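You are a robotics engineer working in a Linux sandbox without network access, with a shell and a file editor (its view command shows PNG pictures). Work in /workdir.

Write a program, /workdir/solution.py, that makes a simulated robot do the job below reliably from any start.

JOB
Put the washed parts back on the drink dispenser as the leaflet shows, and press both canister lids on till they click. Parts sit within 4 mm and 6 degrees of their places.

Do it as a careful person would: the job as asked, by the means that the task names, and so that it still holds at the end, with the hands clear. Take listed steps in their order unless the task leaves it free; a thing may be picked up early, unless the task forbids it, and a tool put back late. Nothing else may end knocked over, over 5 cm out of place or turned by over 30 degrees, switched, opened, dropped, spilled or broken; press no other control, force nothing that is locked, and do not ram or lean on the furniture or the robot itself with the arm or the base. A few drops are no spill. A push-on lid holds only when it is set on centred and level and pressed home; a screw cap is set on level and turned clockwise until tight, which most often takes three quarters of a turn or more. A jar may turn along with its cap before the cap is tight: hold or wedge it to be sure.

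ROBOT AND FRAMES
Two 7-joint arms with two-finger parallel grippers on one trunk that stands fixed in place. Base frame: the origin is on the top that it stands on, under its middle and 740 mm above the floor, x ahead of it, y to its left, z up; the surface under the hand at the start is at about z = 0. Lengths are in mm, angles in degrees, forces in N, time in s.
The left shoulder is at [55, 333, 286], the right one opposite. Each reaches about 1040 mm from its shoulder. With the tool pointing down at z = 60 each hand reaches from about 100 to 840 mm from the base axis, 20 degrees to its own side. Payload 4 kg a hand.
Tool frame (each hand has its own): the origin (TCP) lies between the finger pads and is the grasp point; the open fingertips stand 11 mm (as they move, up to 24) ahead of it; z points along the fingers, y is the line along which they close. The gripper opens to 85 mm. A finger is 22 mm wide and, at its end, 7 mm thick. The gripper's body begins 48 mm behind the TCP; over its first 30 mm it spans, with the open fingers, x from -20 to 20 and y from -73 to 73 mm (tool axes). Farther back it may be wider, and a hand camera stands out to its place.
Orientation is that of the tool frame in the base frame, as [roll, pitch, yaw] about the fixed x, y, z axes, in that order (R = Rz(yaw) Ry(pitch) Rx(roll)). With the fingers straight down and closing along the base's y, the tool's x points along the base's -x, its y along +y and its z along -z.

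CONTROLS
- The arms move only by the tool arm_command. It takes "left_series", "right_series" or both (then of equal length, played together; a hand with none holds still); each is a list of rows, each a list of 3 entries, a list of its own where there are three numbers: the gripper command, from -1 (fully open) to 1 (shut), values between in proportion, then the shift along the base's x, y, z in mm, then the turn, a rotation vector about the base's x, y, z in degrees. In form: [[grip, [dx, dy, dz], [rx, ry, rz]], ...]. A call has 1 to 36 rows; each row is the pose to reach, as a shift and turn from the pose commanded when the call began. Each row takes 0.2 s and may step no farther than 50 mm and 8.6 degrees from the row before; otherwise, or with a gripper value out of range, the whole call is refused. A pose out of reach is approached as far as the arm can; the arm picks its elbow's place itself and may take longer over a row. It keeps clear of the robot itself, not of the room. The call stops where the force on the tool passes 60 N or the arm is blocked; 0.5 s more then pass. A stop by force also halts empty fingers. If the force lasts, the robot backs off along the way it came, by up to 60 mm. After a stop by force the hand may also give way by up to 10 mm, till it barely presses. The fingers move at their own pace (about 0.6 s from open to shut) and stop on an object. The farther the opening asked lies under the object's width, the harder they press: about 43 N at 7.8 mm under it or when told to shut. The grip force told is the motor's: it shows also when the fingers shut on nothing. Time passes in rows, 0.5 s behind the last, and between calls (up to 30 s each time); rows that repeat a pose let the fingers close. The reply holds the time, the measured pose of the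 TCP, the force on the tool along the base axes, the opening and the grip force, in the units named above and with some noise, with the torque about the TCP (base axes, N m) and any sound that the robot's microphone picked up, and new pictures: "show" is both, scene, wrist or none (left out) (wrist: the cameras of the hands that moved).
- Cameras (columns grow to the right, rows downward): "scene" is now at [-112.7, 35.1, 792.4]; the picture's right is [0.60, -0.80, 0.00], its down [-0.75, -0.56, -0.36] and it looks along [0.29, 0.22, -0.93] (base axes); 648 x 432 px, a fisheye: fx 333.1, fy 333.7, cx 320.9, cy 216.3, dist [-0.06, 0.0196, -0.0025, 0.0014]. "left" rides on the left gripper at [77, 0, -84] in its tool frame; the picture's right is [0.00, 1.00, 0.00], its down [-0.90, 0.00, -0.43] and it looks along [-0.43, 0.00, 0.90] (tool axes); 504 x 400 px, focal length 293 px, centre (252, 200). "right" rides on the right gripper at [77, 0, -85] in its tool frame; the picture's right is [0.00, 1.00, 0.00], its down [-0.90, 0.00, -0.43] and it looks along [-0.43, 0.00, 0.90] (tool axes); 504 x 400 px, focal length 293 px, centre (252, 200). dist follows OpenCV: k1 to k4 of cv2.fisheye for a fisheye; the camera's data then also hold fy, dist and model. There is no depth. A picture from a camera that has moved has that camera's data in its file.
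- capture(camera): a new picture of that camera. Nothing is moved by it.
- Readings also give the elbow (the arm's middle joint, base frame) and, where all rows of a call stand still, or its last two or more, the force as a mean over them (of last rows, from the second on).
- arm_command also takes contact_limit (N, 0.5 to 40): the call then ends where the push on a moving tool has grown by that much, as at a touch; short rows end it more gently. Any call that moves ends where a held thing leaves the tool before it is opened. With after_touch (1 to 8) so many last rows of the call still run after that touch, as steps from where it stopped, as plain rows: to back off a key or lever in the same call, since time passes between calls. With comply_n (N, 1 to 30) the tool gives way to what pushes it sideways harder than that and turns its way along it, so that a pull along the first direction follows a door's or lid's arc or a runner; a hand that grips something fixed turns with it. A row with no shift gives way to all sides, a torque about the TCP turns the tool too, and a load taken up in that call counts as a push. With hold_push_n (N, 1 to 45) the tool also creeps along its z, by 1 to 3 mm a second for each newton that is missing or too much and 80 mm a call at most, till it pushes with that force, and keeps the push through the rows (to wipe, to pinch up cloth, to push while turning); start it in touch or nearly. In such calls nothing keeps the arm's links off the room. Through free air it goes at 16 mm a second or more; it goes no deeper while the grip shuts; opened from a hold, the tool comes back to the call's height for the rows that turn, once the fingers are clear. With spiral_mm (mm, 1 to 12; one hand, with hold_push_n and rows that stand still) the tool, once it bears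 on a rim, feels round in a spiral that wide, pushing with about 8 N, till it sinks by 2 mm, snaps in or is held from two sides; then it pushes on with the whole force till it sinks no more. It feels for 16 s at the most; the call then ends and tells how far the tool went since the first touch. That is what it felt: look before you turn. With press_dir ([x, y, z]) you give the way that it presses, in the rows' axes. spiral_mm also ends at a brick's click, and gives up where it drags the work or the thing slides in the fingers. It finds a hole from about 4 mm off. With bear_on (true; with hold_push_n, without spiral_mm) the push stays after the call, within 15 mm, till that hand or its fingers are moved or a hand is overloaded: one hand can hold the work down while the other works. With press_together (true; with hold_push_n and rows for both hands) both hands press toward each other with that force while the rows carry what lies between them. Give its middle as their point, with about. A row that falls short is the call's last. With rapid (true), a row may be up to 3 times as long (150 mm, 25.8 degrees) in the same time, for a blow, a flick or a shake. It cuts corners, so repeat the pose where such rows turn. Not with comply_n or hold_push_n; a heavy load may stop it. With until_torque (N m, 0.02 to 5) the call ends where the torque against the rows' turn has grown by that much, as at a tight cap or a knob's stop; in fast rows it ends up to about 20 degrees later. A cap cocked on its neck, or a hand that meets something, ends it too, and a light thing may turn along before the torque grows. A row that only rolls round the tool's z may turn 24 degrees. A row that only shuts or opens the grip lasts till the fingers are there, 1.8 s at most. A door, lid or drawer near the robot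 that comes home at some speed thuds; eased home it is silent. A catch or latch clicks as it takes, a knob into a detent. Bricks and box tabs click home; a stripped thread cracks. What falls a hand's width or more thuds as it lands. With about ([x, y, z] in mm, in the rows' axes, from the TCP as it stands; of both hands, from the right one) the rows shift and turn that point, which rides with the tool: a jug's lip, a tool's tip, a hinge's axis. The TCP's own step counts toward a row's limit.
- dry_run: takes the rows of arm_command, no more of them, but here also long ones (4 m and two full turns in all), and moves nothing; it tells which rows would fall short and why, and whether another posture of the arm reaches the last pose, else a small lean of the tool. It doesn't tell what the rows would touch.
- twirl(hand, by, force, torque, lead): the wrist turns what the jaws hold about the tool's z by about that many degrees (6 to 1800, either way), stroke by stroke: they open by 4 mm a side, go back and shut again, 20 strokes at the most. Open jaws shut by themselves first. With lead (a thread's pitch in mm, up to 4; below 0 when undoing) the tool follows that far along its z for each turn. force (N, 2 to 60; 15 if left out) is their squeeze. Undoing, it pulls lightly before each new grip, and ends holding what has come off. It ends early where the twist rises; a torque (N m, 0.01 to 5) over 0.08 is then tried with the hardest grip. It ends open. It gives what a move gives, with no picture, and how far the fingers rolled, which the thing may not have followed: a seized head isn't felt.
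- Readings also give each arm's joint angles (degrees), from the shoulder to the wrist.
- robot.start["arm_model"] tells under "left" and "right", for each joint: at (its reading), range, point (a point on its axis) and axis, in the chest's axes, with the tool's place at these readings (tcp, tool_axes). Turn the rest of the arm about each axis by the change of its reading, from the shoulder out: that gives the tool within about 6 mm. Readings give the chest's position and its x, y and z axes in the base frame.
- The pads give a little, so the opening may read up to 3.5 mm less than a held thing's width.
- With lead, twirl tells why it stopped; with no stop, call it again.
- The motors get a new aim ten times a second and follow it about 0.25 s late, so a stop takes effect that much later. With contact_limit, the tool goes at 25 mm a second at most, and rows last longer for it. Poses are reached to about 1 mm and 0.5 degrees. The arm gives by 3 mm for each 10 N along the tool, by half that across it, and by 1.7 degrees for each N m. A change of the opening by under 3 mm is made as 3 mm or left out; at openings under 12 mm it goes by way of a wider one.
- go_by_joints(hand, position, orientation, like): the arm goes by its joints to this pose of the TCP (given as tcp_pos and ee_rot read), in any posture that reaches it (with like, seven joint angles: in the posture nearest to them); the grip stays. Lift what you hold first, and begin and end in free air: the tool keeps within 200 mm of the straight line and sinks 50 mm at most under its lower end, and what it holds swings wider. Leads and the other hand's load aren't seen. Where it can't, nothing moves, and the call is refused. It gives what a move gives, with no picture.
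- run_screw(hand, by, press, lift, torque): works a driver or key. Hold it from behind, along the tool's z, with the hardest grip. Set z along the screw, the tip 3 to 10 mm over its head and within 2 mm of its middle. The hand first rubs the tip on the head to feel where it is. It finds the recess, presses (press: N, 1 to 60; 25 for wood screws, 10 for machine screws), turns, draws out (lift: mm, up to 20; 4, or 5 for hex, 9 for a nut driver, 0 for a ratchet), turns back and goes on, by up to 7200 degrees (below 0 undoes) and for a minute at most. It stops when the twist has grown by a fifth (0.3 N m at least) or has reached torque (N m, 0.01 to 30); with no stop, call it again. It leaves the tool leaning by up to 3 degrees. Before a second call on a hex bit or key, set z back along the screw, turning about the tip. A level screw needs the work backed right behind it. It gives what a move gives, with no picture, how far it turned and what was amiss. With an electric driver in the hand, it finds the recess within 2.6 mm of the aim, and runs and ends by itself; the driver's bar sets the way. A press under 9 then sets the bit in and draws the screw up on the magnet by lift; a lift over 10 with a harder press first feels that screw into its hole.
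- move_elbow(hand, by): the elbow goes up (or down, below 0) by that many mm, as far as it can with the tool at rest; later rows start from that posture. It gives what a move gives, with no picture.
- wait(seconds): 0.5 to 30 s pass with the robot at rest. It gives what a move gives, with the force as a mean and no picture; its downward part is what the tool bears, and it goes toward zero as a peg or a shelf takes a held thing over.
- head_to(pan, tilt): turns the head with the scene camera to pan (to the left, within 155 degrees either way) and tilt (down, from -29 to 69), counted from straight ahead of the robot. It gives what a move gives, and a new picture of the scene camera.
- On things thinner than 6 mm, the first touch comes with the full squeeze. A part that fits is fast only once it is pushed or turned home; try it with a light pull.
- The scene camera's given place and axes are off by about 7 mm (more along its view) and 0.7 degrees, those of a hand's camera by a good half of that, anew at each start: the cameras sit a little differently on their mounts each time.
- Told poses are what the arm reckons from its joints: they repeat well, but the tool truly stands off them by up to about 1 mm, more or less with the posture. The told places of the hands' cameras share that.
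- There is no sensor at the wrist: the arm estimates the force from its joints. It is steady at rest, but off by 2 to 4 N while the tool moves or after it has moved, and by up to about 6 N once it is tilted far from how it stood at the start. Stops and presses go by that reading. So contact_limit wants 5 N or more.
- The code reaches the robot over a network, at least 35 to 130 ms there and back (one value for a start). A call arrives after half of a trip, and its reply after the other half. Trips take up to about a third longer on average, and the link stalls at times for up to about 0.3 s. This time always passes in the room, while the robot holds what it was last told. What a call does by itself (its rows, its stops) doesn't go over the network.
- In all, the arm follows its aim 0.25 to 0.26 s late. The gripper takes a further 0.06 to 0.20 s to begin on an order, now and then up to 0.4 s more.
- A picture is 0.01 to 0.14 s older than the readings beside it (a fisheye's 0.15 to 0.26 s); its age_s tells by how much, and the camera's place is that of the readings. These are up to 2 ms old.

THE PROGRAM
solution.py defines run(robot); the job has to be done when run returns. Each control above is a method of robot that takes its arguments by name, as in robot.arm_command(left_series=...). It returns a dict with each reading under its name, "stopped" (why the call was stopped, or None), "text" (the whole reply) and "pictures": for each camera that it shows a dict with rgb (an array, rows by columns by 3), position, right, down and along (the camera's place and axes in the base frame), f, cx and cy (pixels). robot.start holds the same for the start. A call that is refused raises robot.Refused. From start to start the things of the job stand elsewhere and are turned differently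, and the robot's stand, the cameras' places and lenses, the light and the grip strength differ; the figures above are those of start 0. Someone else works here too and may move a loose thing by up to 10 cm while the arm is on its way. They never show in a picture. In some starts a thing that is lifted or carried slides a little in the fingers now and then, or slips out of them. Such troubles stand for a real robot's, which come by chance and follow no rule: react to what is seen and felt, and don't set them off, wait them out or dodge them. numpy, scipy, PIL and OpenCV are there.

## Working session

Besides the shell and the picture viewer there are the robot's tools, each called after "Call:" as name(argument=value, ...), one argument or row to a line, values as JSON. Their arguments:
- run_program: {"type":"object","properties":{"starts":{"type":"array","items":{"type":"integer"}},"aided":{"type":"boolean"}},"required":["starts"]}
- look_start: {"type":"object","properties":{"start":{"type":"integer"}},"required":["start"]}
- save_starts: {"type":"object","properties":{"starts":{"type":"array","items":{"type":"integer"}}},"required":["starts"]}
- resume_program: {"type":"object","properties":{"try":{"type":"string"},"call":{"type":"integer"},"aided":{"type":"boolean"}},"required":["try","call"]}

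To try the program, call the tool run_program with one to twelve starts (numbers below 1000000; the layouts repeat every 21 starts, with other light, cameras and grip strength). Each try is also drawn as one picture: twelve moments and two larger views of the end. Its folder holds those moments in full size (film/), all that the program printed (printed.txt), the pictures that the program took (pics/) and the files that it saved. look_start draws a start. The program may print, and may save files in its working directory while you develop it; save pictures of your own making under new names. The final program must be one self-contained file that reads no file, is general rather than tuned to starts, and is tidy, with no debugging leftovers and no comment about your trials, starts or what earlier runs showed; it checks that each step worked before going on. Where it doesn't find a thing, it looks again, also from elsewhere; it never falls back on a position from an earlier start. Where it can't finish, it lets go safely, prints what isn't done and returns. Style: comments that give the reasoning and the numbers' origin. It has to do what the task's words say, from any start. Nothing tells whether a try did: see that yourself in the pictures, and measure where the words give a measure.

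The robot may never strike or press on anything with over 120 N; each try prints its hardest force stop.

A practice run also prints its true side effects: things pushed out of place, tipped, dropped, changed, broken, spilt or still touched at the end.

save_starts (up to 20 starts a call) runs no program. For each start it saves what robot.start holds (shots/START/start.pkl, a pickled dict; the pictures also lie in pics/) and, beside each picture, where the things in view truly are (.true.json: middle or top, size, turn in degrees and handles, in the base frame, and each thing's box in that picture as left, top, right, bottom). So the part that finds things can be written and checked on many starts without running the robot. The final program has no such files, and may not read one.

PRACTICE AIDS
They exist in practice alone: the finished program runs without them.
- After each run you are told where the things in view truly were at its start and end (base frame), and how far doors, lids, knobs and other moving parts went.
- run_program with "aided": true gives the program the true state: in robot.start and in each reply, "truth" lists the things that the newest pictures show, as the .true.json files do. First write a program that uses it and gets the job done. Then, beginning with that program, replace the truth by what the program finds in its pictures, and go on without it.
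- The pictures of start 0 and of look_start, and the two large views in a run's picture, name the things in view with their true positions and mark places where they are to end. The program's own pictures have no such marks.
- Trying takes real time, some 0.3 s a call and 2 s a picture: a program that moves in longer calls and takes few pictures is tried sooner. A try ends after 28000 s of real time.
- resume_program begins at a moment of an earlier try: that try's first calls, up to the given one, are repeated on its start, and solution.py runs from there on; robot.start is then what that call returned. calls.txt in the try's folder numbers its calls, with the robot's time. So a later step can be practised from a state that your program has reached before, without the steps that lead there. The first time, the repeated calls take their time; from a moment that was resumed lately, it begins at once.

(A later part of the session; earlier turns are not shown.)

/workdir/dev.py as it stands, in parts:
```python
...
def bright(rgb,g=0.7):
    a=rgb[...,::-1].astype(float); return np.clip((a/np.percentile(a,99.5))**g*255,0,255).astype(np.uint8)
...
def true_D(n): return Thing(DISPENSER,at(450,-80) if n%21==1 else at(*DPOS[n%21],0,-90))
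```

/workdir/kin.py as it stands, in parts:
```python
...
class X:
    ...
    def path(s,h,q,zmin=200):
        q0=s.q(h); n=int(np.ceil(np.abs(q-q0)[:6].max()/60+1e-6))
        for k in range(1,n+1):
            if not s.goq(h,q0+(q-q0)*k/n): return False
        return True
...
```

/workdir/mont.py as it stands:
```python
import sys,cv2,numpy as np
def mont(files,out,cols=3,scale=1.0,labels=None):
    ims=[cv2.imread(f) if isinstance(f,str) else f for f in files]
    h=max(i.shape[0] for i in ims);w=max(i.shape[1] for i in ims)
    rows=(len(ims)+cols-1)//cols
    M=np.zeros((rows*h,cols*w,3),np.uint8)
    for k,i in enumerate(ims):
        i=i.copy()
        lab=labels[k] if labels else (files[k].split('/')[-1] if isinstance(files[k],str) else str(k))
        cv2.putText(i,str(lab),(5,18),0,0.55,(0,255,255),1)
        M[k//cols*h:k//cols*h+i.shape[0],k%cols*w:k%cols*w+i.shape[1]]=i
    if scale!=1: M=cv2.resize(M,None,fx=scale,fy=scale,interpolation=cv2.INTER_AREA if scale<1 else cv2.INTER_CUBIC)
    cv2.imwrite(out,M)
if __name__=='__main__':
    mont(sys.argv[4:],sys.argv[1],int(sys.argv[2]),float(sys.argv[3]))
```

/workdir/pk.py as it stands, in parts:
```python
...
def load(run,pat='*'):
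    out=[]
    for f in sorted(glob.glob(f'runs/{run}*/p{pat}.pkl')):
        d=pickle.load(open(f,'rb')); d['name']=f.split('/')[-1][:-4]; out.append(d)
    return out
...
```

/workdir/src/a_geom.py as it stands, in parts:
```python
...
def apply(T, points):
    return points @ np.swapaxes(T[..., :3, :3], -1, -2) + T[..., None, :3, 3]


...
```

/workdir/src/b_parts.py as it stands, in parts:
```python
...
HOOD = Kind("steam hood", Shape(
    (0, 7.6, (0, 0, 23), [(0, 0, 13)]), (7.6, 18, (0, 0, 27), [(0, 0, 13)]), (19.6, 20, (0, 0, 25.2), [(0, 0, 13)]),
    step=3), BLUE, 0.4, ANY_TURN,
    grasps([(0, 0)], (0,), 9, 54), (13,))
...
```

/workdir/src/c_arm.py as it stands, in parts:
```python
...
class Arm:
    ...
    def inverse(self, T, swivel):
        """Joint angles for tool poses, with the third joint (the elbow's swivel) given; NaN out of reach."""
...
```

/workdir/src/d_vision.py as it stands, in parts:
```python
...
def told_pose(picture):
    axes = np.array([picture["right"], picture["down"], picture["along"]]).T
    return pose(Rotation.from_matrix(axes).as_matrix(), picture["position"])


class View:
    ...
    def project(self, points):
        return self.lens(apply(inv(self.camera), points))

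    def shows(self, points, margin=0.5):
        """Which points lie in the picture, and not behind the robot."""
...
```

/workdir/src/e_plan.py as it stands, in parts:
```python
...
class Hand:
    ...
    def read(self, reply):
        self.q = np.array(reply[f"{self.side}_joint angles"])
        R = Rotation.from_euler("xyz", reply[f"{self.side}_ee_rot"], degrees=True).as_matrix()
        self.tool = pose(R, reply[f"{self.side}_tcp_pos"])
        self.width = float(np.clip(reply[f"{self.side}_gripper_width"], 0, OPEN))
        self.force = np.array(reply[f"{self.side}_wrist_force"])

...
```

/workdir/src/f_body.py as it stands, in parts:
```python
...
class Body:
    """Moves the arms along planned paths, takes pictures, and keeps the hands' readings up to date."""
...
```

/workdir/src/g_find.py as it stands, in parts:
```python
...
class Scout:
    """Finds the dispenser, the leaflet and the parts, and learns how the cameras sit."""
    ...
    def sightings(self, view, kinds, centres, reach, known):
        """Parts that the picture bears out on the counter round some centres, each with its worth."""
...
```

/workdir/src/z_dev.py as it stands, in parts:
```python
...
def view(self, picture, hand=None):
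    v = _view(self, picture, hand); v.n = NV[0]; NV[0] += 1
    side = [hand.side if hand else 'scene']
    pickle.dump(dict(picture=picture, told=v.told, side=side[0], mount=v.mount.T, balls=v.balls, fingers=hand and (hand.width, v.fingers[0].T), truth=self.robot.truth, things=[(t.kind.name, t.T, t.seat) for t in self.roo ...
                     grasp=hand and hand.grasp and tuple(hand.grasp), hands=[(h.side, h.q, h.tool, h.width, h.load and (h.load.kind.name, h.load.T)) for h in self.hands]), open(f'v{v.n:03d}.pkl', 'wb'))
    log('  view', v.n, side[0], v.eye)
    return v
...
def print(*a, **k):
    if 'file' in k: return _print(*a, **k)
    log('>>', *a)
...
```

Call:
run_program(
  starts=[133,134,135,136,137,138,139,140,141,142,143,159],
  aided=false,
)

```text
start 133: the program ran to its end; ended at 665 s after 370 calls; force stops 0; side effects: none; picture: runs/036_start133/film.png
truly, at the start (base frame, mm): drip pan middle [214.0, 173.0, 12.0], turned -6.0 degrees; cup grid middle [228.0, 319.0, 11.0], turned -3.0 degrees; bowl bridge middle [224.0, 430.0, 13.0], turned 172.0 degrees; mixing funnel middle [503.0, 861.0, 23.0], turned -43.0 degrees; steam hood middle [314.0, 773.0, 10.0], turned -21.0 degrees; cocoa canister middle [233.0, 941.0, 45.0], turned 153.0 degrees; powder rotor middle [236.0, 1082.0, 37.0], turned 56.0 degrees; mixing funnel middle [52.0, 832.0, 23.0], turned -100.0 degrees; malt canister middle [461.0, 612.0, 45.0], turned 3.0 degrees; powder rotor middle [101.0, 1031.0, 37.0], turned -128.0 degrees; canister lid middle [412.0, 166.0, 10.0], turned -91.0 degrees; canister lid middle [153.0, 31.0, 10.0], turned -100.0 degrees; tiffin lid middle [315.0, -48.0, 10.0], turned -90.0 degrees; drink dispenser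 middle [270.0, 600.0, 87.0], turned -90.0 degrees; medium tiffin tin middle [213.0, -145.0, 24.0], turned -90.0 degrees; tiffin handle middle [308.0, -215.0, 21.0], turned -90.0 degrees
truly, at the end (base frame, mm): drip pan middle [218.0, 600.0, 24.0], turned 90.0 degrees; cup grid middle [218.0, 601.0, 38.0], turned -90.0 degrees; bowl bridge middle [237.0, 601.0, 138.0], turned -90.0 degrees; mixing funnel middle [237.0, 556.0, 136.0], turned -27.0 degrees; steam hood middle [236.0, 556.0, 161.0], turned 24.0 degrees; cocoa canister middle [297.0, 646.0, 210.0], turned -90.0 degrees; mixing funnel middle [237.0, 646.0, 136.0], turned -115.0 degrees; steam hood middle [236.0, 647.0, 161.0], turned -46.0 degrees; malt canister middle [298.0, 555.0, 210.0], turned -90.0 degrees; canister lid middle [325.0, 555.0, 258.0], turned 90.0 degrees; canister lid middle [324.0, 646.0, 258.0], turned 90.0 degrees; tiffin lid middle [315.0, -48.0, 10.0], turned -90.0 degrees; drink dispenser middle [270.0, 600.0, 87.0], turned -90.0 degrees; leaflet middle [654.0, 349.0, 133.0], turned -90.0 degrees; tiffin handle middle [308.0, -215.0, 21.0], turned -90.0 degrees; medium tiffin tin middle [213.0, -145.0, 24.0], turned -90.0 degrees
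All parts are in place.

start 134: the program ran to its end; ended at 614 s after 337 calls; force stops 0; side effects: none; picture: runs/036_start134/film.png
truly, at the start (base frame, mm): drip pan middle [298.0, 250.0, 12.0], turned 0.0 degrees; cup grid middle [360.0, 383.0, 11.0], turned -6.0 degrees; bowl bridge middle [324.0, 492.0, 13.0], turned 1.0 degrees; steam hood middle [107.0, 896.0, 10.0], turned 173.0 degrees; cocoa canister middle [573.0, 916.0, 45.0], turned 57.0 degrees; powder rotor middle [275.0, 829.0, 37.0], turned 104.0 degrees; mixing funnel middle [285.0, 1037.0, 23.0], turned -146.0 degrees; steam hood middle [379.0, 1170.0, 10.0], turned 64.0 degrees; malt canister middle [343.0, 911.0, 45.0], turned -83.0 degrees; powder rotor middle [84.0, 744.0, 37.0], turned -108.0 degrees; canister lid middle [456.0, 208.0, 10.0], turned -147.0 degrees; canister lid middle [231.0, 111.0, 10.0], turned 143.0 degrees; tiffin lid middle [365.0, 2.0, 10.0], turned -90.0 degrees; medium tiffin tin middle [263.0, -95.0, 24.0], turned -90.0 degrees; tiffin handle middle [358.0, -165.0, 21.0], turned -90.0 degrees; drink dispenser middle [320.0, 650.0, 87.0], turned -90.0 degrees
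truly, at the end (base frame, mm): drip pan middle [269.0, 650.0, 24.0], turned 90.0 degrees; cup grid middle [271.0, 651.0, 38.0], turned 90.0 degrees; bowl bridge middle [287.0, 651.0, 138.0], turned -90.0 degrees; mixing funnel middle [287.0, 696.0, 136.0], turned -57.0 degrees; steam hood middle [287.0, 697.0, 161.0], turned 158.0 degrees; cocoa canister middle [349.0, 695.0, 210.0], turned -90.0 degrees; mixing funnel middle [287.0, 606.0, 136.0], turned -147.0 degrees; steam hood middle [287.0, 606.0, 161.0], turned -176.0 degrees; malt canister middle [349.0, 606.0, 210.0], turned -90.0 degrees; canister lid middle [376.0, 695.0, 258.0], turned 90.0 degrees; canister lid middle [376.0, 606.0, 258.0], turned -90.0 degrees; drink dispenser middle [320.0, 650.0, 87.0], turned -90.0 degrees; leaflet middle [649.0, 302.0, 133.0], turned -92.0 degrees; tiffin lid middle [365.0, 2.0, 10.0], turned -90.0 degrees; tiffin handle middle [358.0, -165.0, 21.0], turned -90.0 degrees; medium tiffin tin middle [263.0, -95.0, 24.0], turned -90.0 degrees
All parts are in place.

start 135: the program ran to its end; ended at 678 s after 358 calls; force stops 0; side effects: none; picture: runs/036_start135/film.png
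truly, at the start (base frame, mm): drip pan middle [258.0, -70.0, 12.0], turned 14.0 degrees; cup grid middle [232.0, 71.0, 11.0], turned 1.0 degrees; bowl bridge middle [343.0, 193.0, 13.0], turned -2.0 degrees; mixing funnel middle [310.0, 744.0, 23.0], turned 163.0 degrees; steam hood middle [495.0, 546.0, 10.0], turned 155.0 degrees; cocoa canister middle [263.0, 512.0, 45.0], turned -95.0 degrees; powder rotor middle [232.0, 873.0, 37.0], turned 156.0 degrees; mixing funnel middle [85.0, 609.0, 23.0], turned -123.0 degrees; steam hood middle [202.0, 787.0, 10.0], turned 132.0 degrees; malt canister middle [289.0, 605.0, 45.0], turned -98.0 degrees; powder rotor middle [582.0, 568.0, 37.0], turned 62.0 degrees; canister lid middle [436.0, -39.0, 10.0], turned -87.0 degrees; canister lid middle [422.0, -146.0, 10.0], turned 82.0 degrees; leaflet middle [630.0, -10.0, 133.0], turned -85.0 degrees
truly, at the end (base frame, mm): drip pan middle [269.0, 351.0, 24.0], turned -90.0 degrees; cup grid middle [270.0, 351.0, 38.0], turned 90.0 degrees; bowl bridge middle [287.0, 350.0, 138.0], turned 90.0 degrees; mixing funnel middle [287.0, 395.0, 136.0], turned 132.0 degrees; steam hood middle [288.0, 304.0, 161.0], turned 110.0 degrees; cocoa canister middle [349.0, 395.0, 210.0], turned -90.0 degrees; mixing funnel middle [287.0, 305.0, 136.0], turned 102.0 degrees; steam hood middle [288.0, 395.0, 161.0], turned 109.0 degrees; malt canister middle [349.0, 305.0, 210.0], turned -90.0 degrees; canister lid middle [376.0, 395.0, 258.0], turned 90.0 degrees; canister lid middle [376.0, 305.0, 258.0], turned 90.0 degrees; drink dispenser middle [320.0, 350.0, 87.0], turned -90.0 degrees; leaflet middle [630.0, -10.0, 133.0], turned -85.0 degrees
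the canister lid slipped out over its seat
the canister lid slipped out
All parts are in place.

start 136: the program ran to its end; ended at 691 s after 360 calls; force stops 0; side effects: none; picture: runs/036_start136/film.png
truly, at the start (base frame, mm): drip pan middle [298.0, -150.0, 12.0], turned 0.0 degrees; cup grid middle [296.0, -22.0, 11.0], turned -2.0 degrees; bowl bridge middle [402.0, 90.0, 13.0], turned 2.0 degrees; mixing funnel middle [157.0, 705.0, 23.0], turned 65.0 degrees; steam hood middle [563.0, 366.0, 10.0], turned 99.0 degrees; cocoa canister middle [258.0, 415.0, 45.0], turned -91.0 degrees; powder rotor middle [517.0, 587.0, 37.0], turned 113.0 degrees; mixing funnel middle [304.0, 763.0, 23.0], turned 89.0 degrees; malt canister middle [294.0, 572.0, 45.0], turned 155.0 degrees; powder rotor middle [397.0, 708.0, 37.0], turned -177.0 degrees; canister lid middle [462.0, -15.0, 10.0], turned 57.0 degrees; canister lid middle [118.0, -147.0, 10.0], turned -106.0 degrees; drink dispenser middle [320.0, 250.0, 87.0], turned -90.0 degrees; leaflet middle [662.0, -71.0, 133.0], turned -89.0 degrees
truly, at the end (base frame, mm): drip pan middle [270.0, 251.0, 24.0], turned 91.0 degrees; cup grid middle [271.0, 252.0, 38.0], turned 91.0 degrees; bowl bridge middle [287.0, 250.0, 138.0], turned 90.0 degrees; mixing funnel middle [287.0, 295.0, 136.0], turned 5.0 degrees; steam hood middle [287.0, 295.0, 161.0], turned 69.0 degrees; cocoa canister middle [349.0, 295.0, 210.0], turned -90.0 degrees; mixing funnel middle [288.0, 205.0, 136.0], turned 14.0 degrees; steam hood middle [288.0, 205.0, 161.0], turned 108.0 degrees; malt canister middle [349.0, 205.0, 210.0], turned -90.0 degrees; canister lid middle [376.0, 204.0, 259.0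], turned 90.0 degrees; canister lid middle [376.0, 295.0, 258.0], turned -90.0 degrees; drink dispenser middle [320.0, 250.0, 87.0], turned -90.0 degrees; leaflet middle [662.0, -71.0, 133.0], turned -89.0 degrees; tiffin lid middle [365.0, -398.0, 10.0], turned -90.0 degrees
All parts are in place.

start 137: the program ran to its end; ended at 815 s after 371 calls; force stops 0; side effects: none; picture: runs/036_start137/film.png
truly, at the start (base frame, mm): drip pan middle [235.0, 219.0, 12.0], turned -11.0 degrees; cup grid middle [227.0, 372.0, 11.0], turned 1.0 degrees; bowl bridge middle [345.0, 481.0, 13.0], turned -174.0 degrees; mixing funnel middle [598.0, 874.0, 23.0], turned -43.0 degrees; steam hood middle [107.0, 848.0, 10.0], turned -26.0 degrees; cocoa canister middle [306.0, 819.0, 45.0], turned -82.0 degrees; mixing funnel middle [257.0, 1020.0, 23.0], turned 64.0 degrees; steam hood middle [355.0, 1203.0, 10.0], turned -46.0 degrees; malt canister middle [88.0, 651.0, 45.0], turned -92.0 degrees; powder rotor middle [461.0, 1110.0, 37.0], turned 91.0 degrees; canister lid middle [131.0, 81.0, 10.0], turned 22.0 degrees; canister lid middle [438.0, 318.0, 10.0], turned -26.0 degrees; tiffin lid middle [365.0, 2.0, 10.0], turned -90.0 degrees; medium tiffin tin middle [263.0, -95.0, 24.0], turned -90.0 degrees; tiffin handle middle [358.0, -165.0, 21.0], turned -90.0 degrees; deep tiffin tin middle [263.0, -232.0, 28.0], turned -90.0 degrees
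truly, at the end (base frame, mm): drip pan middle [269.0, 649.0, 24.0], turned 90.0 degrees; cup grid middle [270.0, 650.0, 38.0], turned 89.0 degrees; bowl bridge middle [287.0, 650.0, 138.0], turned 90.0 degrees; mixing funnel middle [288.0, 606.0, 136.0], turned 47.0 degrees; steam hood middle [288.0, 696.0, 161.0], turned -170.0 degrees; cocoa canister middle [306.0, 819.0, 45.0], turned -82.0 degrees; powder rotor middle [517.0, 770.0, 37.0], turned -78.0 degrees; mixing funnel middle [287.0, 696.0, 136.0], turned 3.0 degrees; steam hood middle [72.0, 1276.0, 10.0], turned -86.0 degrees; malt canister middle [88.0, 651.0, 45.0], turned -92.0 degrees; powder rotor middle [461.0, 1110.0, 37.0], turned 91.0 degrees; canister lid middle [131.0, 81.0, 10.0], turned 22.0 degrees; canister lid middle [438.0, 318.0, 10.0], turned -26.0 degrees; tiffin lid middle [365.0, 2.0, 10.0], turned -90.0 degrees; drink dispenser middle [320.0, 650.0, 87.0], turned -90.0 degrees; medium tiffin tin middle [263.0, -95.0, 24.0], turned -90.0 degrees
the drip pan could not be set down
the steam hood slipped out
the steam hood is not to be seen
Not done: steam hood, cocoa canister, malt canister, powder rotor, powder rotor, canister lid, canister lid

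start 138: the program ran to its end; ended at 573 s after 333 calls; force stops 0; side effects: none; picture: runs/036_start138/film.png
truly, at the start (base frame, mm): drip pan middle [208.0, 137.0, 12.0], turned 60.0 degrees; cup grid middle [131.0, -70.0, 11.0], turned -77.0 degrees; bowl bridge middle [285.0, 296.0, 13.0], turned 2.0 degrees; mixing funnel middle [524.0, 783.0, 23.0], turned -24.0 degrees; steam hood middle [72.0, 661.0, 10.0], turned -80.0 degrees; cocoa canister middle [242.0, 665.0, 45.0], turned -92.0 degrees; powder rotor middle [318.0, 853.0, 37.0], turned -163.0 degrees; mixing funnel middle [491.0, 636.0, 23.0], turned -57.0 degrees; steam hood middle [277.0, 937.0, 10.0], turned 30.0 degrees; malt canister middle [236.0, 758.0, 45.0], turned -78.0 degrees; powder rotor middle [425.0, 746.0, 37.0], turned -88.0 degrees; canister lid middle [399.0, -10.0, 10.0], turned 26.0 degrees; canister lid middle [426.0, 146.0, 10.0], turned -105.0 degrees; leaflet middle [603.0, 149.0, 133.0], turned -92.0 degrees; tiffin lid middle [315.0, -148.0, 10.0], turned -90.0 degrees; drink dispenser middle [270.0, 500.0, 87.0], turned -90.0 degrees
truly, at the end (base frame, mm): drip pan middle [220.0, 501.0, 24.0], turned -90.0 degrees; cup grid middle [221.0, 501.0, 38.0], turned 90.0 degrees; bowl bridge middle [236.0, 500.0, 138.0], turned 90.0 degrees; mixing funnel middle [237.0, 456.0, 136.0], turned -64.0 degrees; steam hood middle [236.0, 545.0, 161.0], turned -155.0 degrees; cocoa canister middle [299.0, 545.0, 210.0], turned -90.0 degrees; mixing funnel middle [236.0, 545.0, 136.0], turned -26.0 degrees; steam hood middle [237.0, 456.0, 161.0], turned 0.0 degrees; malt canister middle [298.0, 455.0, 210.0], turned -91.0 degrees; canister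 lid middle [325.0, 455.0, 258.0], turned 90.0 degrees; canister lid middle [326.0, 545.0, 258.0], turned 91.0 degrees; drink dispenser middle [270.0, 500.0, 87.0], turned -90.0 degrees; leaflet middle [603.0, 149.0, 133.0], turned -92.0 degrees
All parts are in place.

start 139: the program ran to its end; ended at 679 s after 355 calls; force stops 0; side effects: none; picture: runs/036_start139/film.png
truly, at the start (base frame, mm): drip pan middle [217.0, -55.0, 12.0], turned -2.0 degrees; cup grid middle [232.0, 67.0, 11.0], turned 4.0 degrees; bowl bridge middle [295.0, 172.0, 13.0], turned -3.0 degrees; mixing funnel middle [270.0, 816.0, 23.0], turned 86.0 degrees; steam hood middle [21.0, 540.0, 10.0], turned 158.0 degrees; cocoa canister middle [284.0, 545.0, 45.0], turned -94.0 degrees; powder rotor middle [516.0, 427.0, 37.0], turned -175.0 degrees; mixing funnel middle [367.0, 786.0, 23.0], turned -174.0 degrees; steam hood middle [56.0, 757.0, 10.0], turned -179.0 degrees; malt canister middle [456.0, 715.0, 45.0], turned -171.0 degrees; powder rotor middle [314.0, 682.0, 37.0], turned -74.0 degrees; canister lid middle [354.0, -168.0, 10.0], turned -7.0 degrees; canister lid middle [197.0, -231.0, 10.0], turned -150.0 degrees; leaflet middle [591.0, 50.0, 133.0], turned -103.0 degrees; drink dispenser middle [270.0, 350.0, 87.0], turned -90.0 degrees
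truly, at the end (base frame, mm): drip pan middle [220.0, 351.0, 24.0], turned 90.0 degrees; cup grid middle [220.0, 352.0, 38.0], turned 90.0 degrees; bowl bridge middle [237.0, 349.0, 138.0], turned 90.0 degrees; mixing funnel middle [238.0, 395.0, 136.0], turned 56.0 degrees; steam hood middle [238.0, 303.0, 161.0], turned 53.0 degrees; cocoa canister middle [299.0, 395.0, 210.0], turned -90.0 degrees; mixing funnel middle [238.0, 304.0, 136.0], turned 94.0 degrees; steam hood middle [239.0, 395.0, 161.0], turned 123.0 degrees; malt canister middle [298.0, 306.0, 210.0], turned -90.0 degrees; canister lid middle [326.0, 395.0, 258.0], turned -90.0 degrees; canister lid middle [325.0, 306.0, 258.0], turned -90.0 degrees; drink dispenser middle [270.0, 350.0, 87.0], turned -90.0 degrees; leaflet middle [591.0, 50.0, 133.0], turned -103.0 degrees; leaflet middle [562.0, -700.0, 133.0], turned -90.0 degrees
the drip pan slipped out
All parts are in place.

start 140: the program ran to its end; ended at 623 s after 334 calls; force stops 0; side effects: none; picture: runs/036_start140/film.png
truly, at the start (base frame, mm): drip pan middle [198.0, -130.0, 12.0], turned -92.0 degrees; cup grid middle [249.0, 61.0, 11.0], turned 11.0 degrees; bowl bridge middle [315.0, 182.0, 13.0], turned 0.0 degrees; mixing funnel middle [49.0, 613.0, 23.0], turned 33.0 degrees; steam hood middle [398.0, 574.0, 10.0], turned 14.0 degrees; cocoa canister middle [589.0, 511.0, 45.0], turned 92.0 degrees; powder rotor middle [248.0, 788.0, 37.0], turned -30.0 degrees; mixing funnel middle [367.0, 779.0, 23.0], turned -63.0 degrees; steam hood middle [307.0, 911.0, 10.0], turned 7.0 degrees; malt canister middle [189.0, 588.0, 45.0], turned -69.0 degrees; powder rotor middle [520.0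, 645.0, 37.0], turned 114.0 degrees; canister lid middle [459.0, 50.0, 10.0], turned 114.0 degrees; canister lid middle [468.0, -121.0, 10.0], turned -55.0 degrees; leaflet middle [674.0, 42.0, 133.0], turned -83.0 degrees
truly, at the end (base frame, mm): drip pan middle [269.0, 349.0, 24.0], turned 90.0 degrees; cup grid middle [270.0, 350.0, 38.0], turned 89.0 degrees; bowl bridge middle [286.0, 350.0, 138.0], turned 90.0 degrees; mixing funnel middle [287.0, 305.0, 136.0], turned -118.0 degrees; steam hood middle [288.0, 395.0, 161.0], turned -1.0 degrees; cocoa canister middle [347.0, 394.0, 210.0], turned -90.0 degrees; mixing funnel middle [287.0, 395.0, 136.0], turned -78.0 degrees; steam hood middle [287.0, 305.0, 161.0], turned 38.0 degrees; malt canister middle [349.0, 305.0, 210.0], turned -90.0 degrees; canister lid middle [376.0, 305.0, 258.0], turned 90.0 degrees; canister lid middle [374.0, 394.0, 258.0], turned -89.0 degrees; drink dispenser middle [320.0, 350.0, 87.0], turned -90.0 degrees; leaflet middle [674.0, 42.0, 133.0], turned -83.0 degrees
All parts are in place.

start 141: the program ran to its end; ended at 641 s after 334 calls; force stops 0; side effects: none; picture: runs/036_start141/film.png
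truly, at the start (base frame, mm): drip pan middle [447.0, 86.0, 12.0], turned -92.0 degrees; cup grid middle [293.0, 178.0, 11.0], turned 0.0 degrees; bowl bridge middle [342.0, 285.0, 13.0], turned 4.0 degrees; mixing funnel middle [172.0, 624.0, 23.0], turned -4.0 degrees; steam hood middle [140.0, 480.0, 10.0], turned -133.0 degrees; cocoa canister middle [511.0, 714.0, 45.0], turned -87.0 degrees; powder rotor middle [111.0, 809.0, 37.0], turned -144.0 degrees; mixing funnel middle [457.0, 974.0, 23.0], turned 19.0 degrees; steam hood middle [285.0, 984.0, 10.0], turned -9.0 degrees; malt canister middle [317.0, 736.0, 45.0], turned -128.0 degrees; powder rotor middle [407.0, 613.0, 37.0], turned 138.0 degrees; canister lid middle [163.0, 97.0, 10.0], turned 7.0 degrees; canister lid middle [425.0, -88.0, 10.0], turned -100.0 degrees; drink dispenser middle [320.0, 450.0, 87.0], turned -90.0 degrees; leaflet middle [641.0, 67.0, 133.0], turned -97.0 degrees
truly, at the end (base frame, mm): drip pan middle [271.0, 451.0, 24.0], turned -90.0 degrees; cup grid middle [271.0, 451.0, 38.0], turned -90.0 degrees; bowl bridge middle [287.0, 450.0, 138.0], turned 90.0 degrees; mixing funnel middle [288.0, 495.0, 136.0], turned -19.0 degrees; steam hood middle [288.0, 404.0, 161.0], turned -177.0 degrees; cocoa canister middle [348.0, 496.0, 210.0], turned -90.0 degrees; mixing funnel middle [287.0, 404.0, 136.0], turned 109.0 degrees; steam hood middle [287.0, 495.0, 161.0], turned -37.0 degrees; malt canister middle [348.0, 405.0, 210.0], turned -90.0 degrees; canister lid middle [375.0, 405.0, 258.0], turned -90.0 degrees; canister lid middle [375.0, 496.0, 258.0], turned 90.0 degrees; drink dispenser middle [320.0, 450.0, 87.0], turned -90.0 degrees; leaflet middle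 [641.0, 67.0, 133.0], turned -97.0 degrees; tiffin lid middle [365.0, -198.0, 10.0], turned -90.0 degrees; tiffin handle middle [358.0, -365.0, 21.0], turned -90.0 degrees
All parts are in place.

start 142: the program ran to its end; ended at 702 s after 365 calls; force stops 0; side effects: none; picture: runs/036_start142/film.png
truly, at the start (base frame, mm): drip pan middle [220.0, 222.0, 12.0], turned -11.0 degrees; cup grid middle [271.0, 376.0, 11.0], turned 5.0 degrees; bowl bridge middle [296.0, 490.0, 13.0], turned 3.0 degrees; mixing funnel middle [88.0, 761.0, 23.0], turned 148.0 degrees; steam hood middle [409.0, 1078.0, 10.0], turned -10.0 degrees; cocoa canister middle [479.0, 890.0, 45.0], turned -106.0 degrees; powder rotor middle [166.0, 931.0, 37.0], turned 37.0 degrees; mixing funnel middle [605.0, 888.0, 23.0], turned 27.0 degrees; steam hood middle [317.0, 1081.0, 10.0], turned 6.0 degrees; malt canister middle [306.0, 884.0, 45.0], turned -91.0 degrees; canister lid middle [456.0, 184.0, 10.0], turned 146.0 degrees; canister lid middle [151.0, 61.0, 10.0], turned 24.0 degrees; drink dispenser middle [320.0, 650.0, 87.0], turned -90.0 degrees; tiffin lid middle [365.0, 2.0, 10.0], turned -90.0 degrees
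truly, at the end (base frame, mm): drip pan middle [270.0, 650.0, 24.0], turned 90.0 degrees; cup grid middle [270.0, 651.0, 38.0], turned 90.0 degrees; bowl bridge middle [288.0, 651.0, 138.0], turned -90.0 degrees; mixing funnel middle [287.0, 696.0, 136.0], turned 88.0 degrees; steam hood middle [287.0, 605.0, 161.0], turned -40.0 degrees; cocoa canister middle [348.0, 696.0, 210.0], turned -90.0 degrees; steam hood middle [286.0, 696.0, 161.0], turned 5.0 degrees; malt canister middle [347.0, 606.0, 210.0], turned -90.0 degrees; canister lid middle [375.0, 696.0, 258.0], turned -90.0 degrees; canister lid middle [374.0, 606.0, 259.0], turned -90.0 degrees; leaflet middle [659.0, 450.0, 133.0], turned -81.0 degrees; drink dispenser middle [320.0, 650.0, 87.0], turned -90.0 degrees; tiffin lid middle [365.0, 2.0, 10.0], turned -90.0 degrees; tiffin handle middle [358.0, -165.0, 21.0], turned -90.0 degrees; medium tiffin tin middle [263.0, -95.0, 24.0], turned -90.0 degrees; deep tiffin tin middle [263.0, -232.0, 28.0], turned -90.0 degrees
the powder rotor slipped out
All parts are in place.

start 143: the program ran to its end; ended at 750 s after 361 calls; force stops 0; side effects: none; picture: runs/036_start143/film.png
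truly, at the start (base frame, mm): drip pan middle [248.0, -50.0, 12.0], turned 0.0 degrees; cup grid middle [262.0, 79.0, 11.0], turned 0.0 degrees; bowl bridge middle [335.0, 180.0, 13.0], turned 0.0 degrees; mixing funnel middle [298.0, 776.0, 23.0], turned -58.0 degrees; steam hood middle [470.0, 527.0, 10.0], turned -158.0 degrees; cocoa canister middle [195.0, 510.0, 45.0], turned 84.0 degrees; powder rotor middle [421.0, 865.0, 37.0], turned 179.0 degrees; mixing funnel middle [60.0, 867.0, 23.0], turned -33.0 degrees; steam hood middle [75.0, 580.0, 10.0], turned 84.0 degrees; malt canister middle [251.0, 628.0, 45.0], turned -95.0 degrees; powder rotor middle [399.0, 729.0, 37.0], turned 172.0 degrees; canister lid middle [273.0, -179.0, 10.0], turned -2.0 degrees; canister lid middle [67.0, -106.0, 10.0], turned 8.0 degrees; leaflet middle [599.0, 88.0, 133.0], turned -79.0 degrees; drink dispenser middle [270.0, 350.0, 87.0], turned -90.0 degrees
truly, at the end (base frame, mm): drip pan middle [219.0, 351.0, 24.0], turned -90.0 degrees; cup grid middle [220.0, 350.0, 38.0], turned -90.0 degrees; bowl bridge middle [238.0, 350.0, 138.0], turned 90.0 degrees; mixing funnel middle [238.0, 395.0, 136.0], turned -88.0 degrees; steam hood middle [240.0, 306.0, 161.0], turned -173.0 degrees; cocoa canister middle [299.0, 396.0, 210.0], turned -90.0 degrees; mixing funnel middle [239.0, 306.0, 136.0], turned 177.0 degrees; steam hood middle [239.0, 396.0, 161.0], turned 24.0 degrees; malt canister middle [299.0, 305.0, 210.0], turned -90.0 degrees; canister lid middle [326.0, 396.0, 258.0], turned -90.0 degrees; canister lid middle [326.0, 305.0, 258.0], turned 90.0 degrees; leaflet middle [599.0, 88.0, 133.0], turned -79.0 degrees; drink dispenser middle [270.0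, 350.0, 87.0], turned -90.0 degrees
the cup grid is not where it was
the cup grid is not where it was
All parts are in place.

start 159: the program ran to its end; ended at 600 s after 338 calls; force stops 0; side effects: none; picture: runs/036_start159/film.png
truly, at the start (base frame, mm): drip pan middle [208.0, 137.0, 12.0], turned 60.0 degrees; cup grid middle [131.0, -70.0, 11.0], turned -77.0 degrees; bowl bridge middle [285.0, 296.0, 13.0], turned 2.0 degrees; mixing funnel middle [524.0, 783.0, 23.0], turned -24.0 degrees; steam hood middle [72.0, 661.0, 10.0], turned -80.0 degrees; cocoa canister middle [242.0, 665.0, 45.0], turned -92.0 degrees; powder rotor middle [318.0, 853.0, 37.0], turned -163.0 degrees; mixing funnel middle [491.0, 636.0, 23.0], turned -57.0 degrees; steam hood middle [277.0, 937.0, 10.0], turned 30.0 degrees; malt canister middle [236.0, 758.0, 45.0], turned -78.0 degrees; powder rotor middle [425.0, 746.0, 37.0], turned -88.0 degrees; canister lid middle [399.0, -10.0, 10.0], turned 26.0 degrees; canister lid middle [426.0, 146.0, 10.0], turned -105.0 degrees; drink dispenser middle [270.0, 500.0, 87.0], turned -90.0 degrees; leaflet middle [603.0, 149.0, 133.0], turned -92.0 degrees
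truly, at the end (base frame, mm): drip pan middle [219.0, 501.0, 24.0], turned -90.0 degrees; cup grid middle [220.0, 501.0, 38.0], turned 90.0 degrees; bowl bridge middle [238.0, 501.0, 138.0], turned 90.0 degrees; mixing funnel middle [238.0, 546.0, 136.0], turned -10.0 degrees; steam hood middle [238.0, 546.0, 161.0], turned -95.0 degrees; cocoa canister middle [298.0, 545.0, 210.0], turned -90.0 degrees; mixing funnel middle [238.0, 456.0, 136.0], turned -72.0 degrees; steam hood middle [239.0, 456.0, 161.0], turned -150.0 degrees; malt canister middle [299.0, 455.0, 210.0], turned -90.0 degrees; canister lid middle [326.0, 455.0, 258.0], turned 90.0 degrees; canister lid middle [325.0, 545.0, 258.0], turned 90.0 degrees; drink dispenser middle [270.0, 500.0, 87.0], turned -90.0 degrees; leaflet middle [603.0, 149.0, 133.0], turned -92.0 degrees
the canister lid does not sit in its place
All parts are in place.
```

View /workdir/runs/036_start137/film.png

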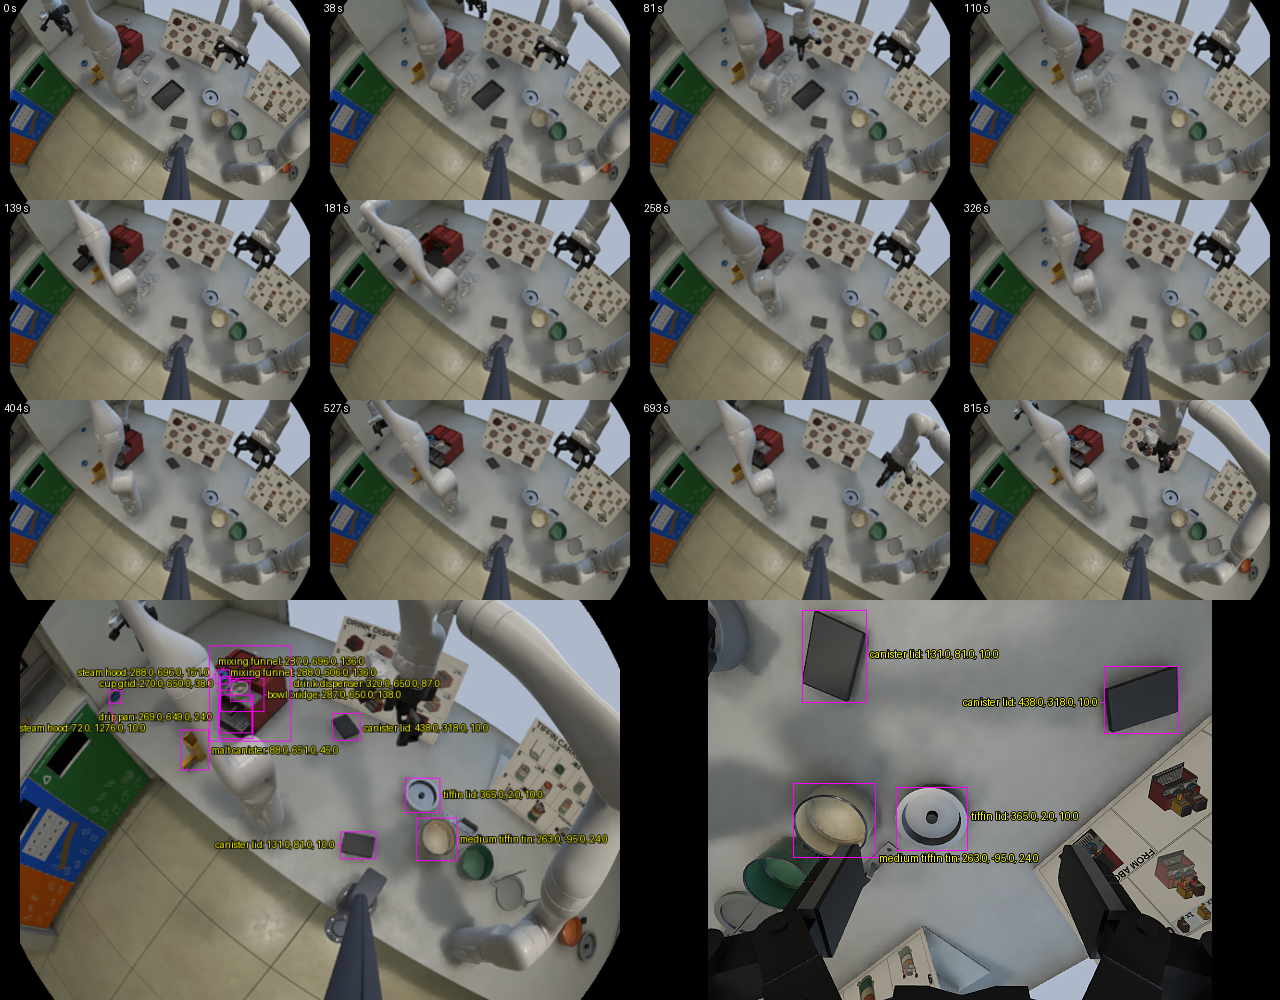

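```bash
cd /workdir && sed -n 255,371p runs/036_start137/calls.txt | awk '{printf "%s:%s:%s ", $1,$2,substr($4,1,3)}'; echo; python3 - <<'E'
import json,glob
for f in sorted(glob.glob('/workdir/runs/036_start137/pics/*.json'))[-36:]:
    d=json.load(open(f)); print(f.split('/')[-1][:-5],[round(x) for x in d['position']],end='; ')
E
```

```text
255:531.7:cap 256:534.3:go_ 257:534.4:cap 258:535.4:go_ 259:535.4:cap 260:538.3:go_ 261:538.3:cap 262:540.1:go_ 263:540.2:cap 264:544.7:go_ 265:544.9:cap 266:547.5:go_ 267:550.2:go_ 268:552.8:go_ 269:552.8:cap 270:557.3:go_ 271:561.6:go_ 272:561.7:cap 273:576.9:go_ 274:577.0:cap 275:581.4:go_ 276:581.5:cap 277:586.0:go_ 278:586.1:cap 279:590.6:go_ 280:595.0:go_ 281:595.0:cap 282:599.5:go_ 283:599.6:cap 284:607.7:go_ 285:607.8:cap 286:609.8:go_ 287:612.5:go_ 288:615.0:go_ 289:615.1:cap 290:616.6:go_ 291:621.0:go_ 292:621.0:cap 293:623.5:go_ 294:626.0:go_ 295:628.4:go_ 296:628.4:cap 297:640.2:go_ 298:640.2:cap 299:644.8:go_ 300:649.1:go_ 301:649.2:cap 302:653.7:go_ 303:653.8:cap 304:655.5:go_ 305:655.6:cap 306:658.1:go_ 307:660.7:go_ 308:663.4:go_ 309:663.5:cap 310:675.1:go_ 311:675.1:cap 312:677.6:go_ 313:677.7:cap 314:682.2:go_ 315:682.3:cap 316:688.2:go_ 317:688.2:cap 318:691.0:go_ 319:693.5:go_ 320:693.5:cap 321:696.2:go_ 322:698.8:go_ 323:698.9:cap 324:706.9:go_ 325:706.9:cap 326:708.9:go_ 327:709.0:cap 328:710.0:go_ 329:710.0:cap 330:711.8:go_ 331:711.8:cap 332:716.3:go_ 333:720.6:go_ 334:720.7:cap 335:728.8:go_ 336:728.8:cap 337:731.5:go_ 338:731.5:cap 339:734.0:go_ 340:734.0:cap 341:739.2:go_ 342:739.3:cap 343:741.3:go_ 344:741.6:cap 345:746.1:go_ 346:750.5:go_ 347:750.5:cap 348:758.5:go_ 349:758.6:cap 350:763.1:go_ 351:763.1:cap 352:765.5:go_ 353:769.9:go_ 354:770.0:cap 355:772.7:go_ 356:775.2:go_ 357:775.3:cap 358:783.3:go_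 359:783.4:cap 360:787.8:go_ 361:787.9:cap 362:796.0:go_ 363:796.0:cap 364:807.6:go_ 365:807.7:cap 366:809.4:go_ 367:809.5:cap 368:812.2:go_ 369:812.3:cap 370:814.6:go_ 
326_left [431, 604, 400]; 330_left [308, 157, 399]; 333_left [350, 171, 399]; 338_left [189, 865, 475]; 340_left [370, 672, 474]; 343_right [189, 203, 476]; 345_left [241, 848, 399]; 347_left [30, 750, 474]; 352_left [517, 375, 400]; 354_left [593, 458, 399]; 356_left [514, 641, 400]; 358_right [334, -144, 400]; 360_left [657, 332, 399]; 364_left [372, 783, 400]; 367_left [407, 331, 400]; 369_left [431, 604, 399]; 371_left [308, 719, 399]; 373_right [334, -144, 400]; 375_left [153, 782, 400]; 378_left [384, 456, 400]; 380_left [370, 672, 399]; 383_left [63, 790, 400]; 385_left [227, 760, 400]; 387_left [308, 504, 400]; 389_right [431, -57, 400]; 392_left [189, 865, 474]; 394_left [415, 749, 474]; 396_right [189, 203, 475]; 399_left [657, 332, 475]; 403_left [43, 879, 474]; 405_left [514, 641, 475]; 407_right [153, 121, 401]; 409_left [44, 879, 400]; 411_right [242, 188, 400]; 413_left [-152, 837, 475]; 415_left [242, 849, 474]; 
```

```bash
cd /workdir && cat > /tmp/t66.py <<'E'
import os; os.chdir('/workdir')
exec(open('dev.py').read())
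from PIL import Image
st=pickle.load(open('shots/11/start.pkl','rb')); b=Body(type('R',(),dict(start=st))); room=b.room; room.floor=0
room.dispenser=D=true_D(11); room.things=[D]; sc=Scout.__new__(Scout); sc.body=b; sc.room=room
h=b.hands[0]; ims=[]
for f in sorted(glob.glob('runs/036_start137/pics/*_left.json')):
    n=int(f.split('/')[-1][:3])
    if n<270: continue
    p=json.load(open(f)); p['rgb']=np.array(Image.open(f[:-5]+'.png').convert('RGB'))
    h.tool=told_pose(p)@inv(h.sight); h.q=h.arm.inverse(h.tool,0); h.width=85
    v=b.view(p,h)
    if v.shows(np.array([[72.,1276,10]]))[0]:
        s=sc.sightings(v,[HOOD],[np.array([70,1195,10])],96,[D])
        print(n,v.eye,round(norm(v.eye-[72,1276,10])),[(round(w,1),t.T[:2,3]) for w,t in s])
        u=v.project(np.array([[72.,1276,10]]))[0].astype(int)
        im=bright(p['rgb']).copy()
        for X,c in ((-640,(0,0,255)),(-660,(0,255,0))):
            for q in v.project(apply(D.T,np.array([(X,y,0) for y in range(-400,100,10)],float))): cv2.circle(im,tuple(np.round(q).astype(int).tolist()),0,c,-1)
        im=cv2.copyMakeBorder(im,60,60,60,60,0); ims.append(cv2.resize(im[u[1]:u[1]+120,u[0]:u[0]+120],None,fx=3,fy=3,interpolation=cv2.INTER_CUBIC))
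mont(ims[:8],'v/t66.png',4)
E
python3 /tmp/t66.py
```

```text
287 [308.  718.6 399.4] 720 []
289 [152.2 782.1 399.3] 634 []
314 [152.5 781.7 398.8] 634 []
318 [308.6 718.6 399.1] 720 []
371 [308.  718.6 399.4] 720 []
375 [152.8 782.  399.7] 634 []
405 [513.6 640.8 474.6] 902 []
```

View /workdir/v/t66.png

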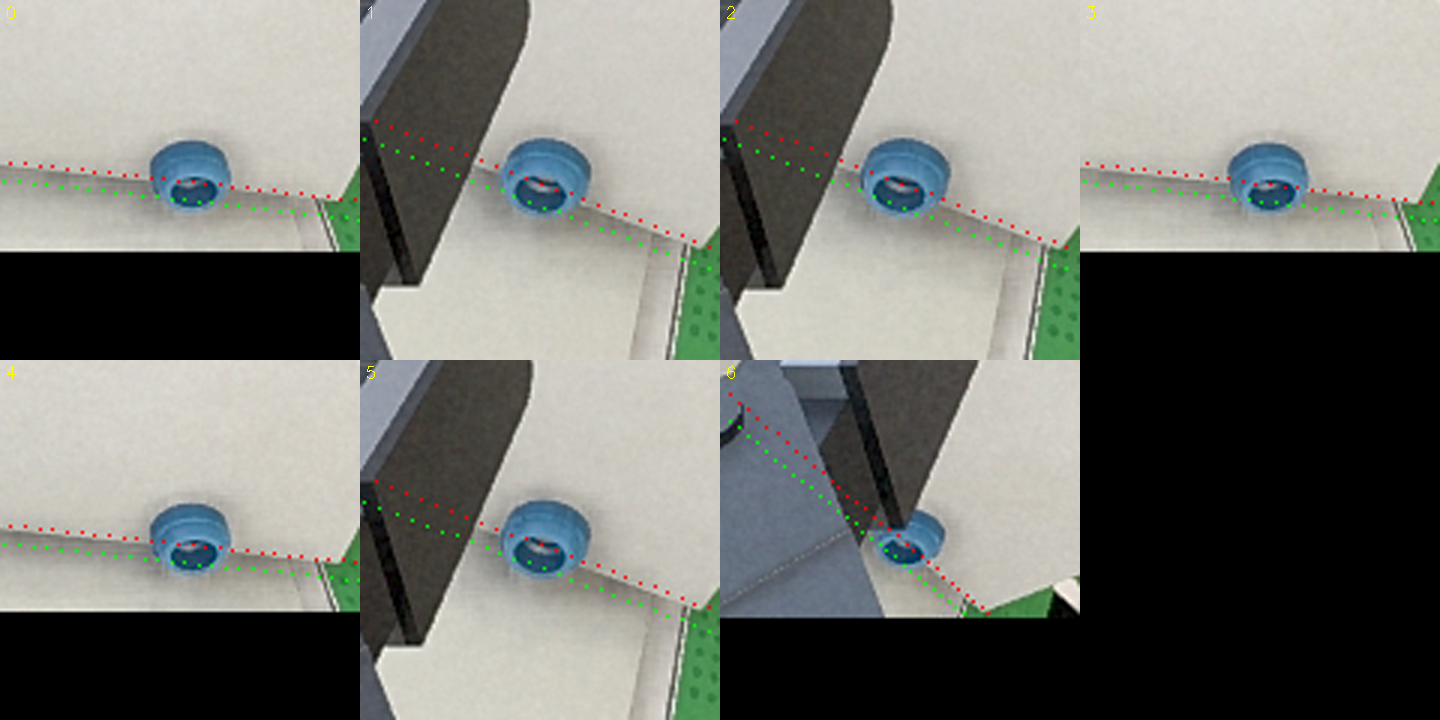

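```bash
cd /workdir && python3 - <<'E'
import glob,re,os,collections
c=collections.defaultdict(list)
for d in sorted(glob.glob('runs/0*_start*')):
    t=''
    for f in ('log.txt','printed.txt'):
        if os.path.exists(d+'/'+f): t+=open(d+'/'+f).read()
    ok='All parts are in place' in t
    L=t.split('\n'); forced=False
    for l in L:
        if 'FORCED DROP' in l: forced=True
        m=re.search(r'the ([a-z ]+) slipped out( over)?',l)
        if m:
            c[m[1]].append(d[5:].replace('_start','/')+('F' if forced else '')+('o' if m[2] else '')+('' if ok else '!')); forced=False
for k,v in c.items(): print(k,len(v),' '.join(v))
E
cat /tmp/t44.py | head -40
```

```text
steam hood 6 017/2! 021/15! 022/21 026/35 026/35 036/137!
drip pan 7 018/4! 022/32 022/32 024/22! 025/35! 032/117o! 036/139
cup grid 7 021/4! 022/21 025/39 026/41 030/66 032/111 032/114
canister lid 15 021/4! 022/37 022/37 024/29 024/29 024/29 025/39 026/45 030/61 030/64 032/111 032/113 032/116 036/135o 036/135
cocoa canister 17 022/32 024/25 024/28 024/28 026/45 027/48F! 027/49F! 027/50F! 027/51F! 027/53F! 029/56F 029/57F 029/60F! 031/101 031/102 031/104 032/116
powder rotor 15 024/29 025/36 025/36 027/48F! 027/49F! 027/51F! 028/54F 028/60F 029/56F 029/57F 029/60F! 031/108 032/110 032/120 036/142
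bowl bridge 2 024/30 032/120
malt canister 13 026/42! 026/42! 027/48F! 027/49F! 027/51F! 028/54F 028/56F! 028/57F! 028/60F 029/56F 029/57F 029/60F! 030/63
mixing funnel 11 027/48F! 027/49! 027/50F! 027/51! 027/51F! 027/52F! 027/53F! 029/56F 029/57F 029/60F! 031/104
__import__('sys').path.insert(0,'/workdir')
from dev import *
from multiprocessing import Pool
# stress: the wanted part lies on its side; is there a plan?
class J(Job):
    def __init__(s,room,H): s.room=room; s.body=type('B',(),dict(hands=H))
    def take(s,plan): s.first=plan
    def deliver(s,h,way,goal): s.place=goal(); return s.first.thing
names=sys.argv[3].split(',')
def one(n):
    rng=np.random.default_rng(n+int(sys.argv[2]))
    st=pickle.load(open(f'shots/{n}/start.pkl','rb')); H=[Hand(st,s) for s in ('left','right')]; H[0].other,H[1].other=H[1],H[0]
    room=Room(); room.things=[t for t in layout(n) if t.kind is not DISPENSER]+[true_D(n)]; room.floor=0
    room.dispenser=room.things[-1]; job=J(room,H); out=[]
    for kind,seat in STEPS:
        c=[t for t in room.things if t.kind is kind and t.seat is None]; goal=room.dispenser.T@seat
        if not c: t=Thing(kind,goal); t.seat=seat; room.things.append(t); continue
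        t=c[0]; T0=t.T
        for r,rest in enumerate(kind.rests[1:] if any(x in kind.name for x in names) else ()):
            for _ in range(80):
                u=rng.uniform(0,1)**2; p=T0[:2,3]*(1-u)+goal[:2,3]*u+rng.normal(0,45,2)
                t.T=at(*p,0,rng.uniform(0,360))@rest
                P=apply(t.T,t.shape.hull)
                if room.distance(P,0,t).min()>5 and norm(P[:,None,:2]-[(0,0),(55,333),(55,-333)],axis=2).min()>65: break
            else: continue
            t1=time.time(); T1=t.T; room.close=CLOSE; how='direct'
            p=job.plan([t],goal,kind.stages[0])
            if not p:
                can=False
                for h in H:
                    for g in kind.takes:
                        if not can: can=np.isfinite(room.postures(h,T1@kind.turns@g.tool,reaching(g.width),t)[1]).any()
                how='notake'
                if can:
                    try: job.relay(t,goal); how='relay' if t.T[2,2]>0.9 else 'turn'; p=job.first
                    except Trouble as e: how='fail'
            out.append((kind.name,r,how,time.time()-t1,n,T1[:2,3],p and round(float(np.degrees(np.arccos(-p.grasp.tool[2,2]))))))
        t.T=goal; t.seat=seat
    return out
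with Pool(2) as p: R=sum(p.map(one,eval(sys.argv[1]),1),[])
```

```bash
cd /workdir && sed -n 28,85p runs/036_start137/calls.txt | awk '{printf "%s:%s:%s ", $1,$2,substr($4,1,3)}'; echo; python3 - <<'E'
import json,glob,cv2
from mont import mont
fs=[];lab=[]
for f in sorted(glob.glob('/workdir/runs/036_start137/pics/*_left.json')):
    n=int(f.split('/')[-1][:3])
    if 30<n<95:
        d=json.load(open(f)); print(n,[round(x) for x in d['position']],[round(x,2) for x in d['along']],end='; '); fs.append(f[:-5]+'.png')
mont(fs[:15],'/workdir/v/t67.png',5,0.6)
E
```

```text
28:92.1:cap 29:93.6:arm 30:93.7:cap 31:95.5:arm 32:98.3:arm 33:100.8:go_ 34:105.6:go_ 35:110.5:go_ 36:110.5:cap 37:111.6:arm 38:113.2:arm 39:118.2:go_ 40:118.2:cap 41:123.1:arm 42:123.2:cap 43:124.8:arm 44:124.9:cap 45:126.1:arm 46:127.6:arm 47:127.6:cap 48:128.9:arm 49:130.4:arm 50:130.4:cap 51:131.6:arm 52:133.1:arm 53:133.1:cap 54:134.5:arm 55:135.9:arm 56:136.0:cap 57:137.3:arm 58:138.7:arm 59:138.8:cap 60:140.1:arm 61:141.5:arm 62:141.6:cap 63:143.0:arm 64:144.6:arm 65:144.6:cap 66:145.8:arm 67:147.3:arm 68:147.3:cap 69:148.5:arm 70:149.9:arm 71:150.0:cap 72:152.5:arm 73:160.7:go_ 74:162.4:go_ 75:162.5:cap 76:167.4:arm 77:168.2:arm 78:170.3:arm 79:171.2:go_ 80:171.3:cap 81:172.3:arm 82:177.3:arm 83:178.9:arm 84:180.8:arm 85:180.9:cap 
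36 [319, 152, 221] [-0.6, 0.11, -0.79]; 38 [320, 152, 125] [-0.6, 0.12, -0.79]; 41 [319, 153, 101] [-0.6, 0.11, -0.79]; 49 [222, 556, 293] [-0.0, 0.61, -0.8]; 54 [222, 800, 217] [-0.66, 0.0, -0.75]; 56 [222, 801, 123] [-0.66, -0.0, -0.75]; 59 [222, 802, 120] [-0.66, -0.0, -0.75]; 62 [222, 799, 120] [-0.66, 0.0, -0.75]; 65 [224, 800, 121] [-0.66, -0.0, -0.75]; 69 [220, 800, 121] [-0.66, -0.01, -0.75]; 72 [222, 801, 121] [-0.66, -0.0, -0.75]; 76 [222, 799, 121] [-0.66, 0.0, -0.75]; 79 [222, 802, 121] [-0.66, -0.01, -0.75]; 82 [220, 798, 120] [-0.66, 0.0, -0.75]; 86 [223, 799, 121] [-0.66, -0.0, -0.75]; 89 [220, 801, 120] [-0.66, -0.0, -0.75]; 94 [19, 901, 213] [0.66, 0.0, -0.75]; 
```

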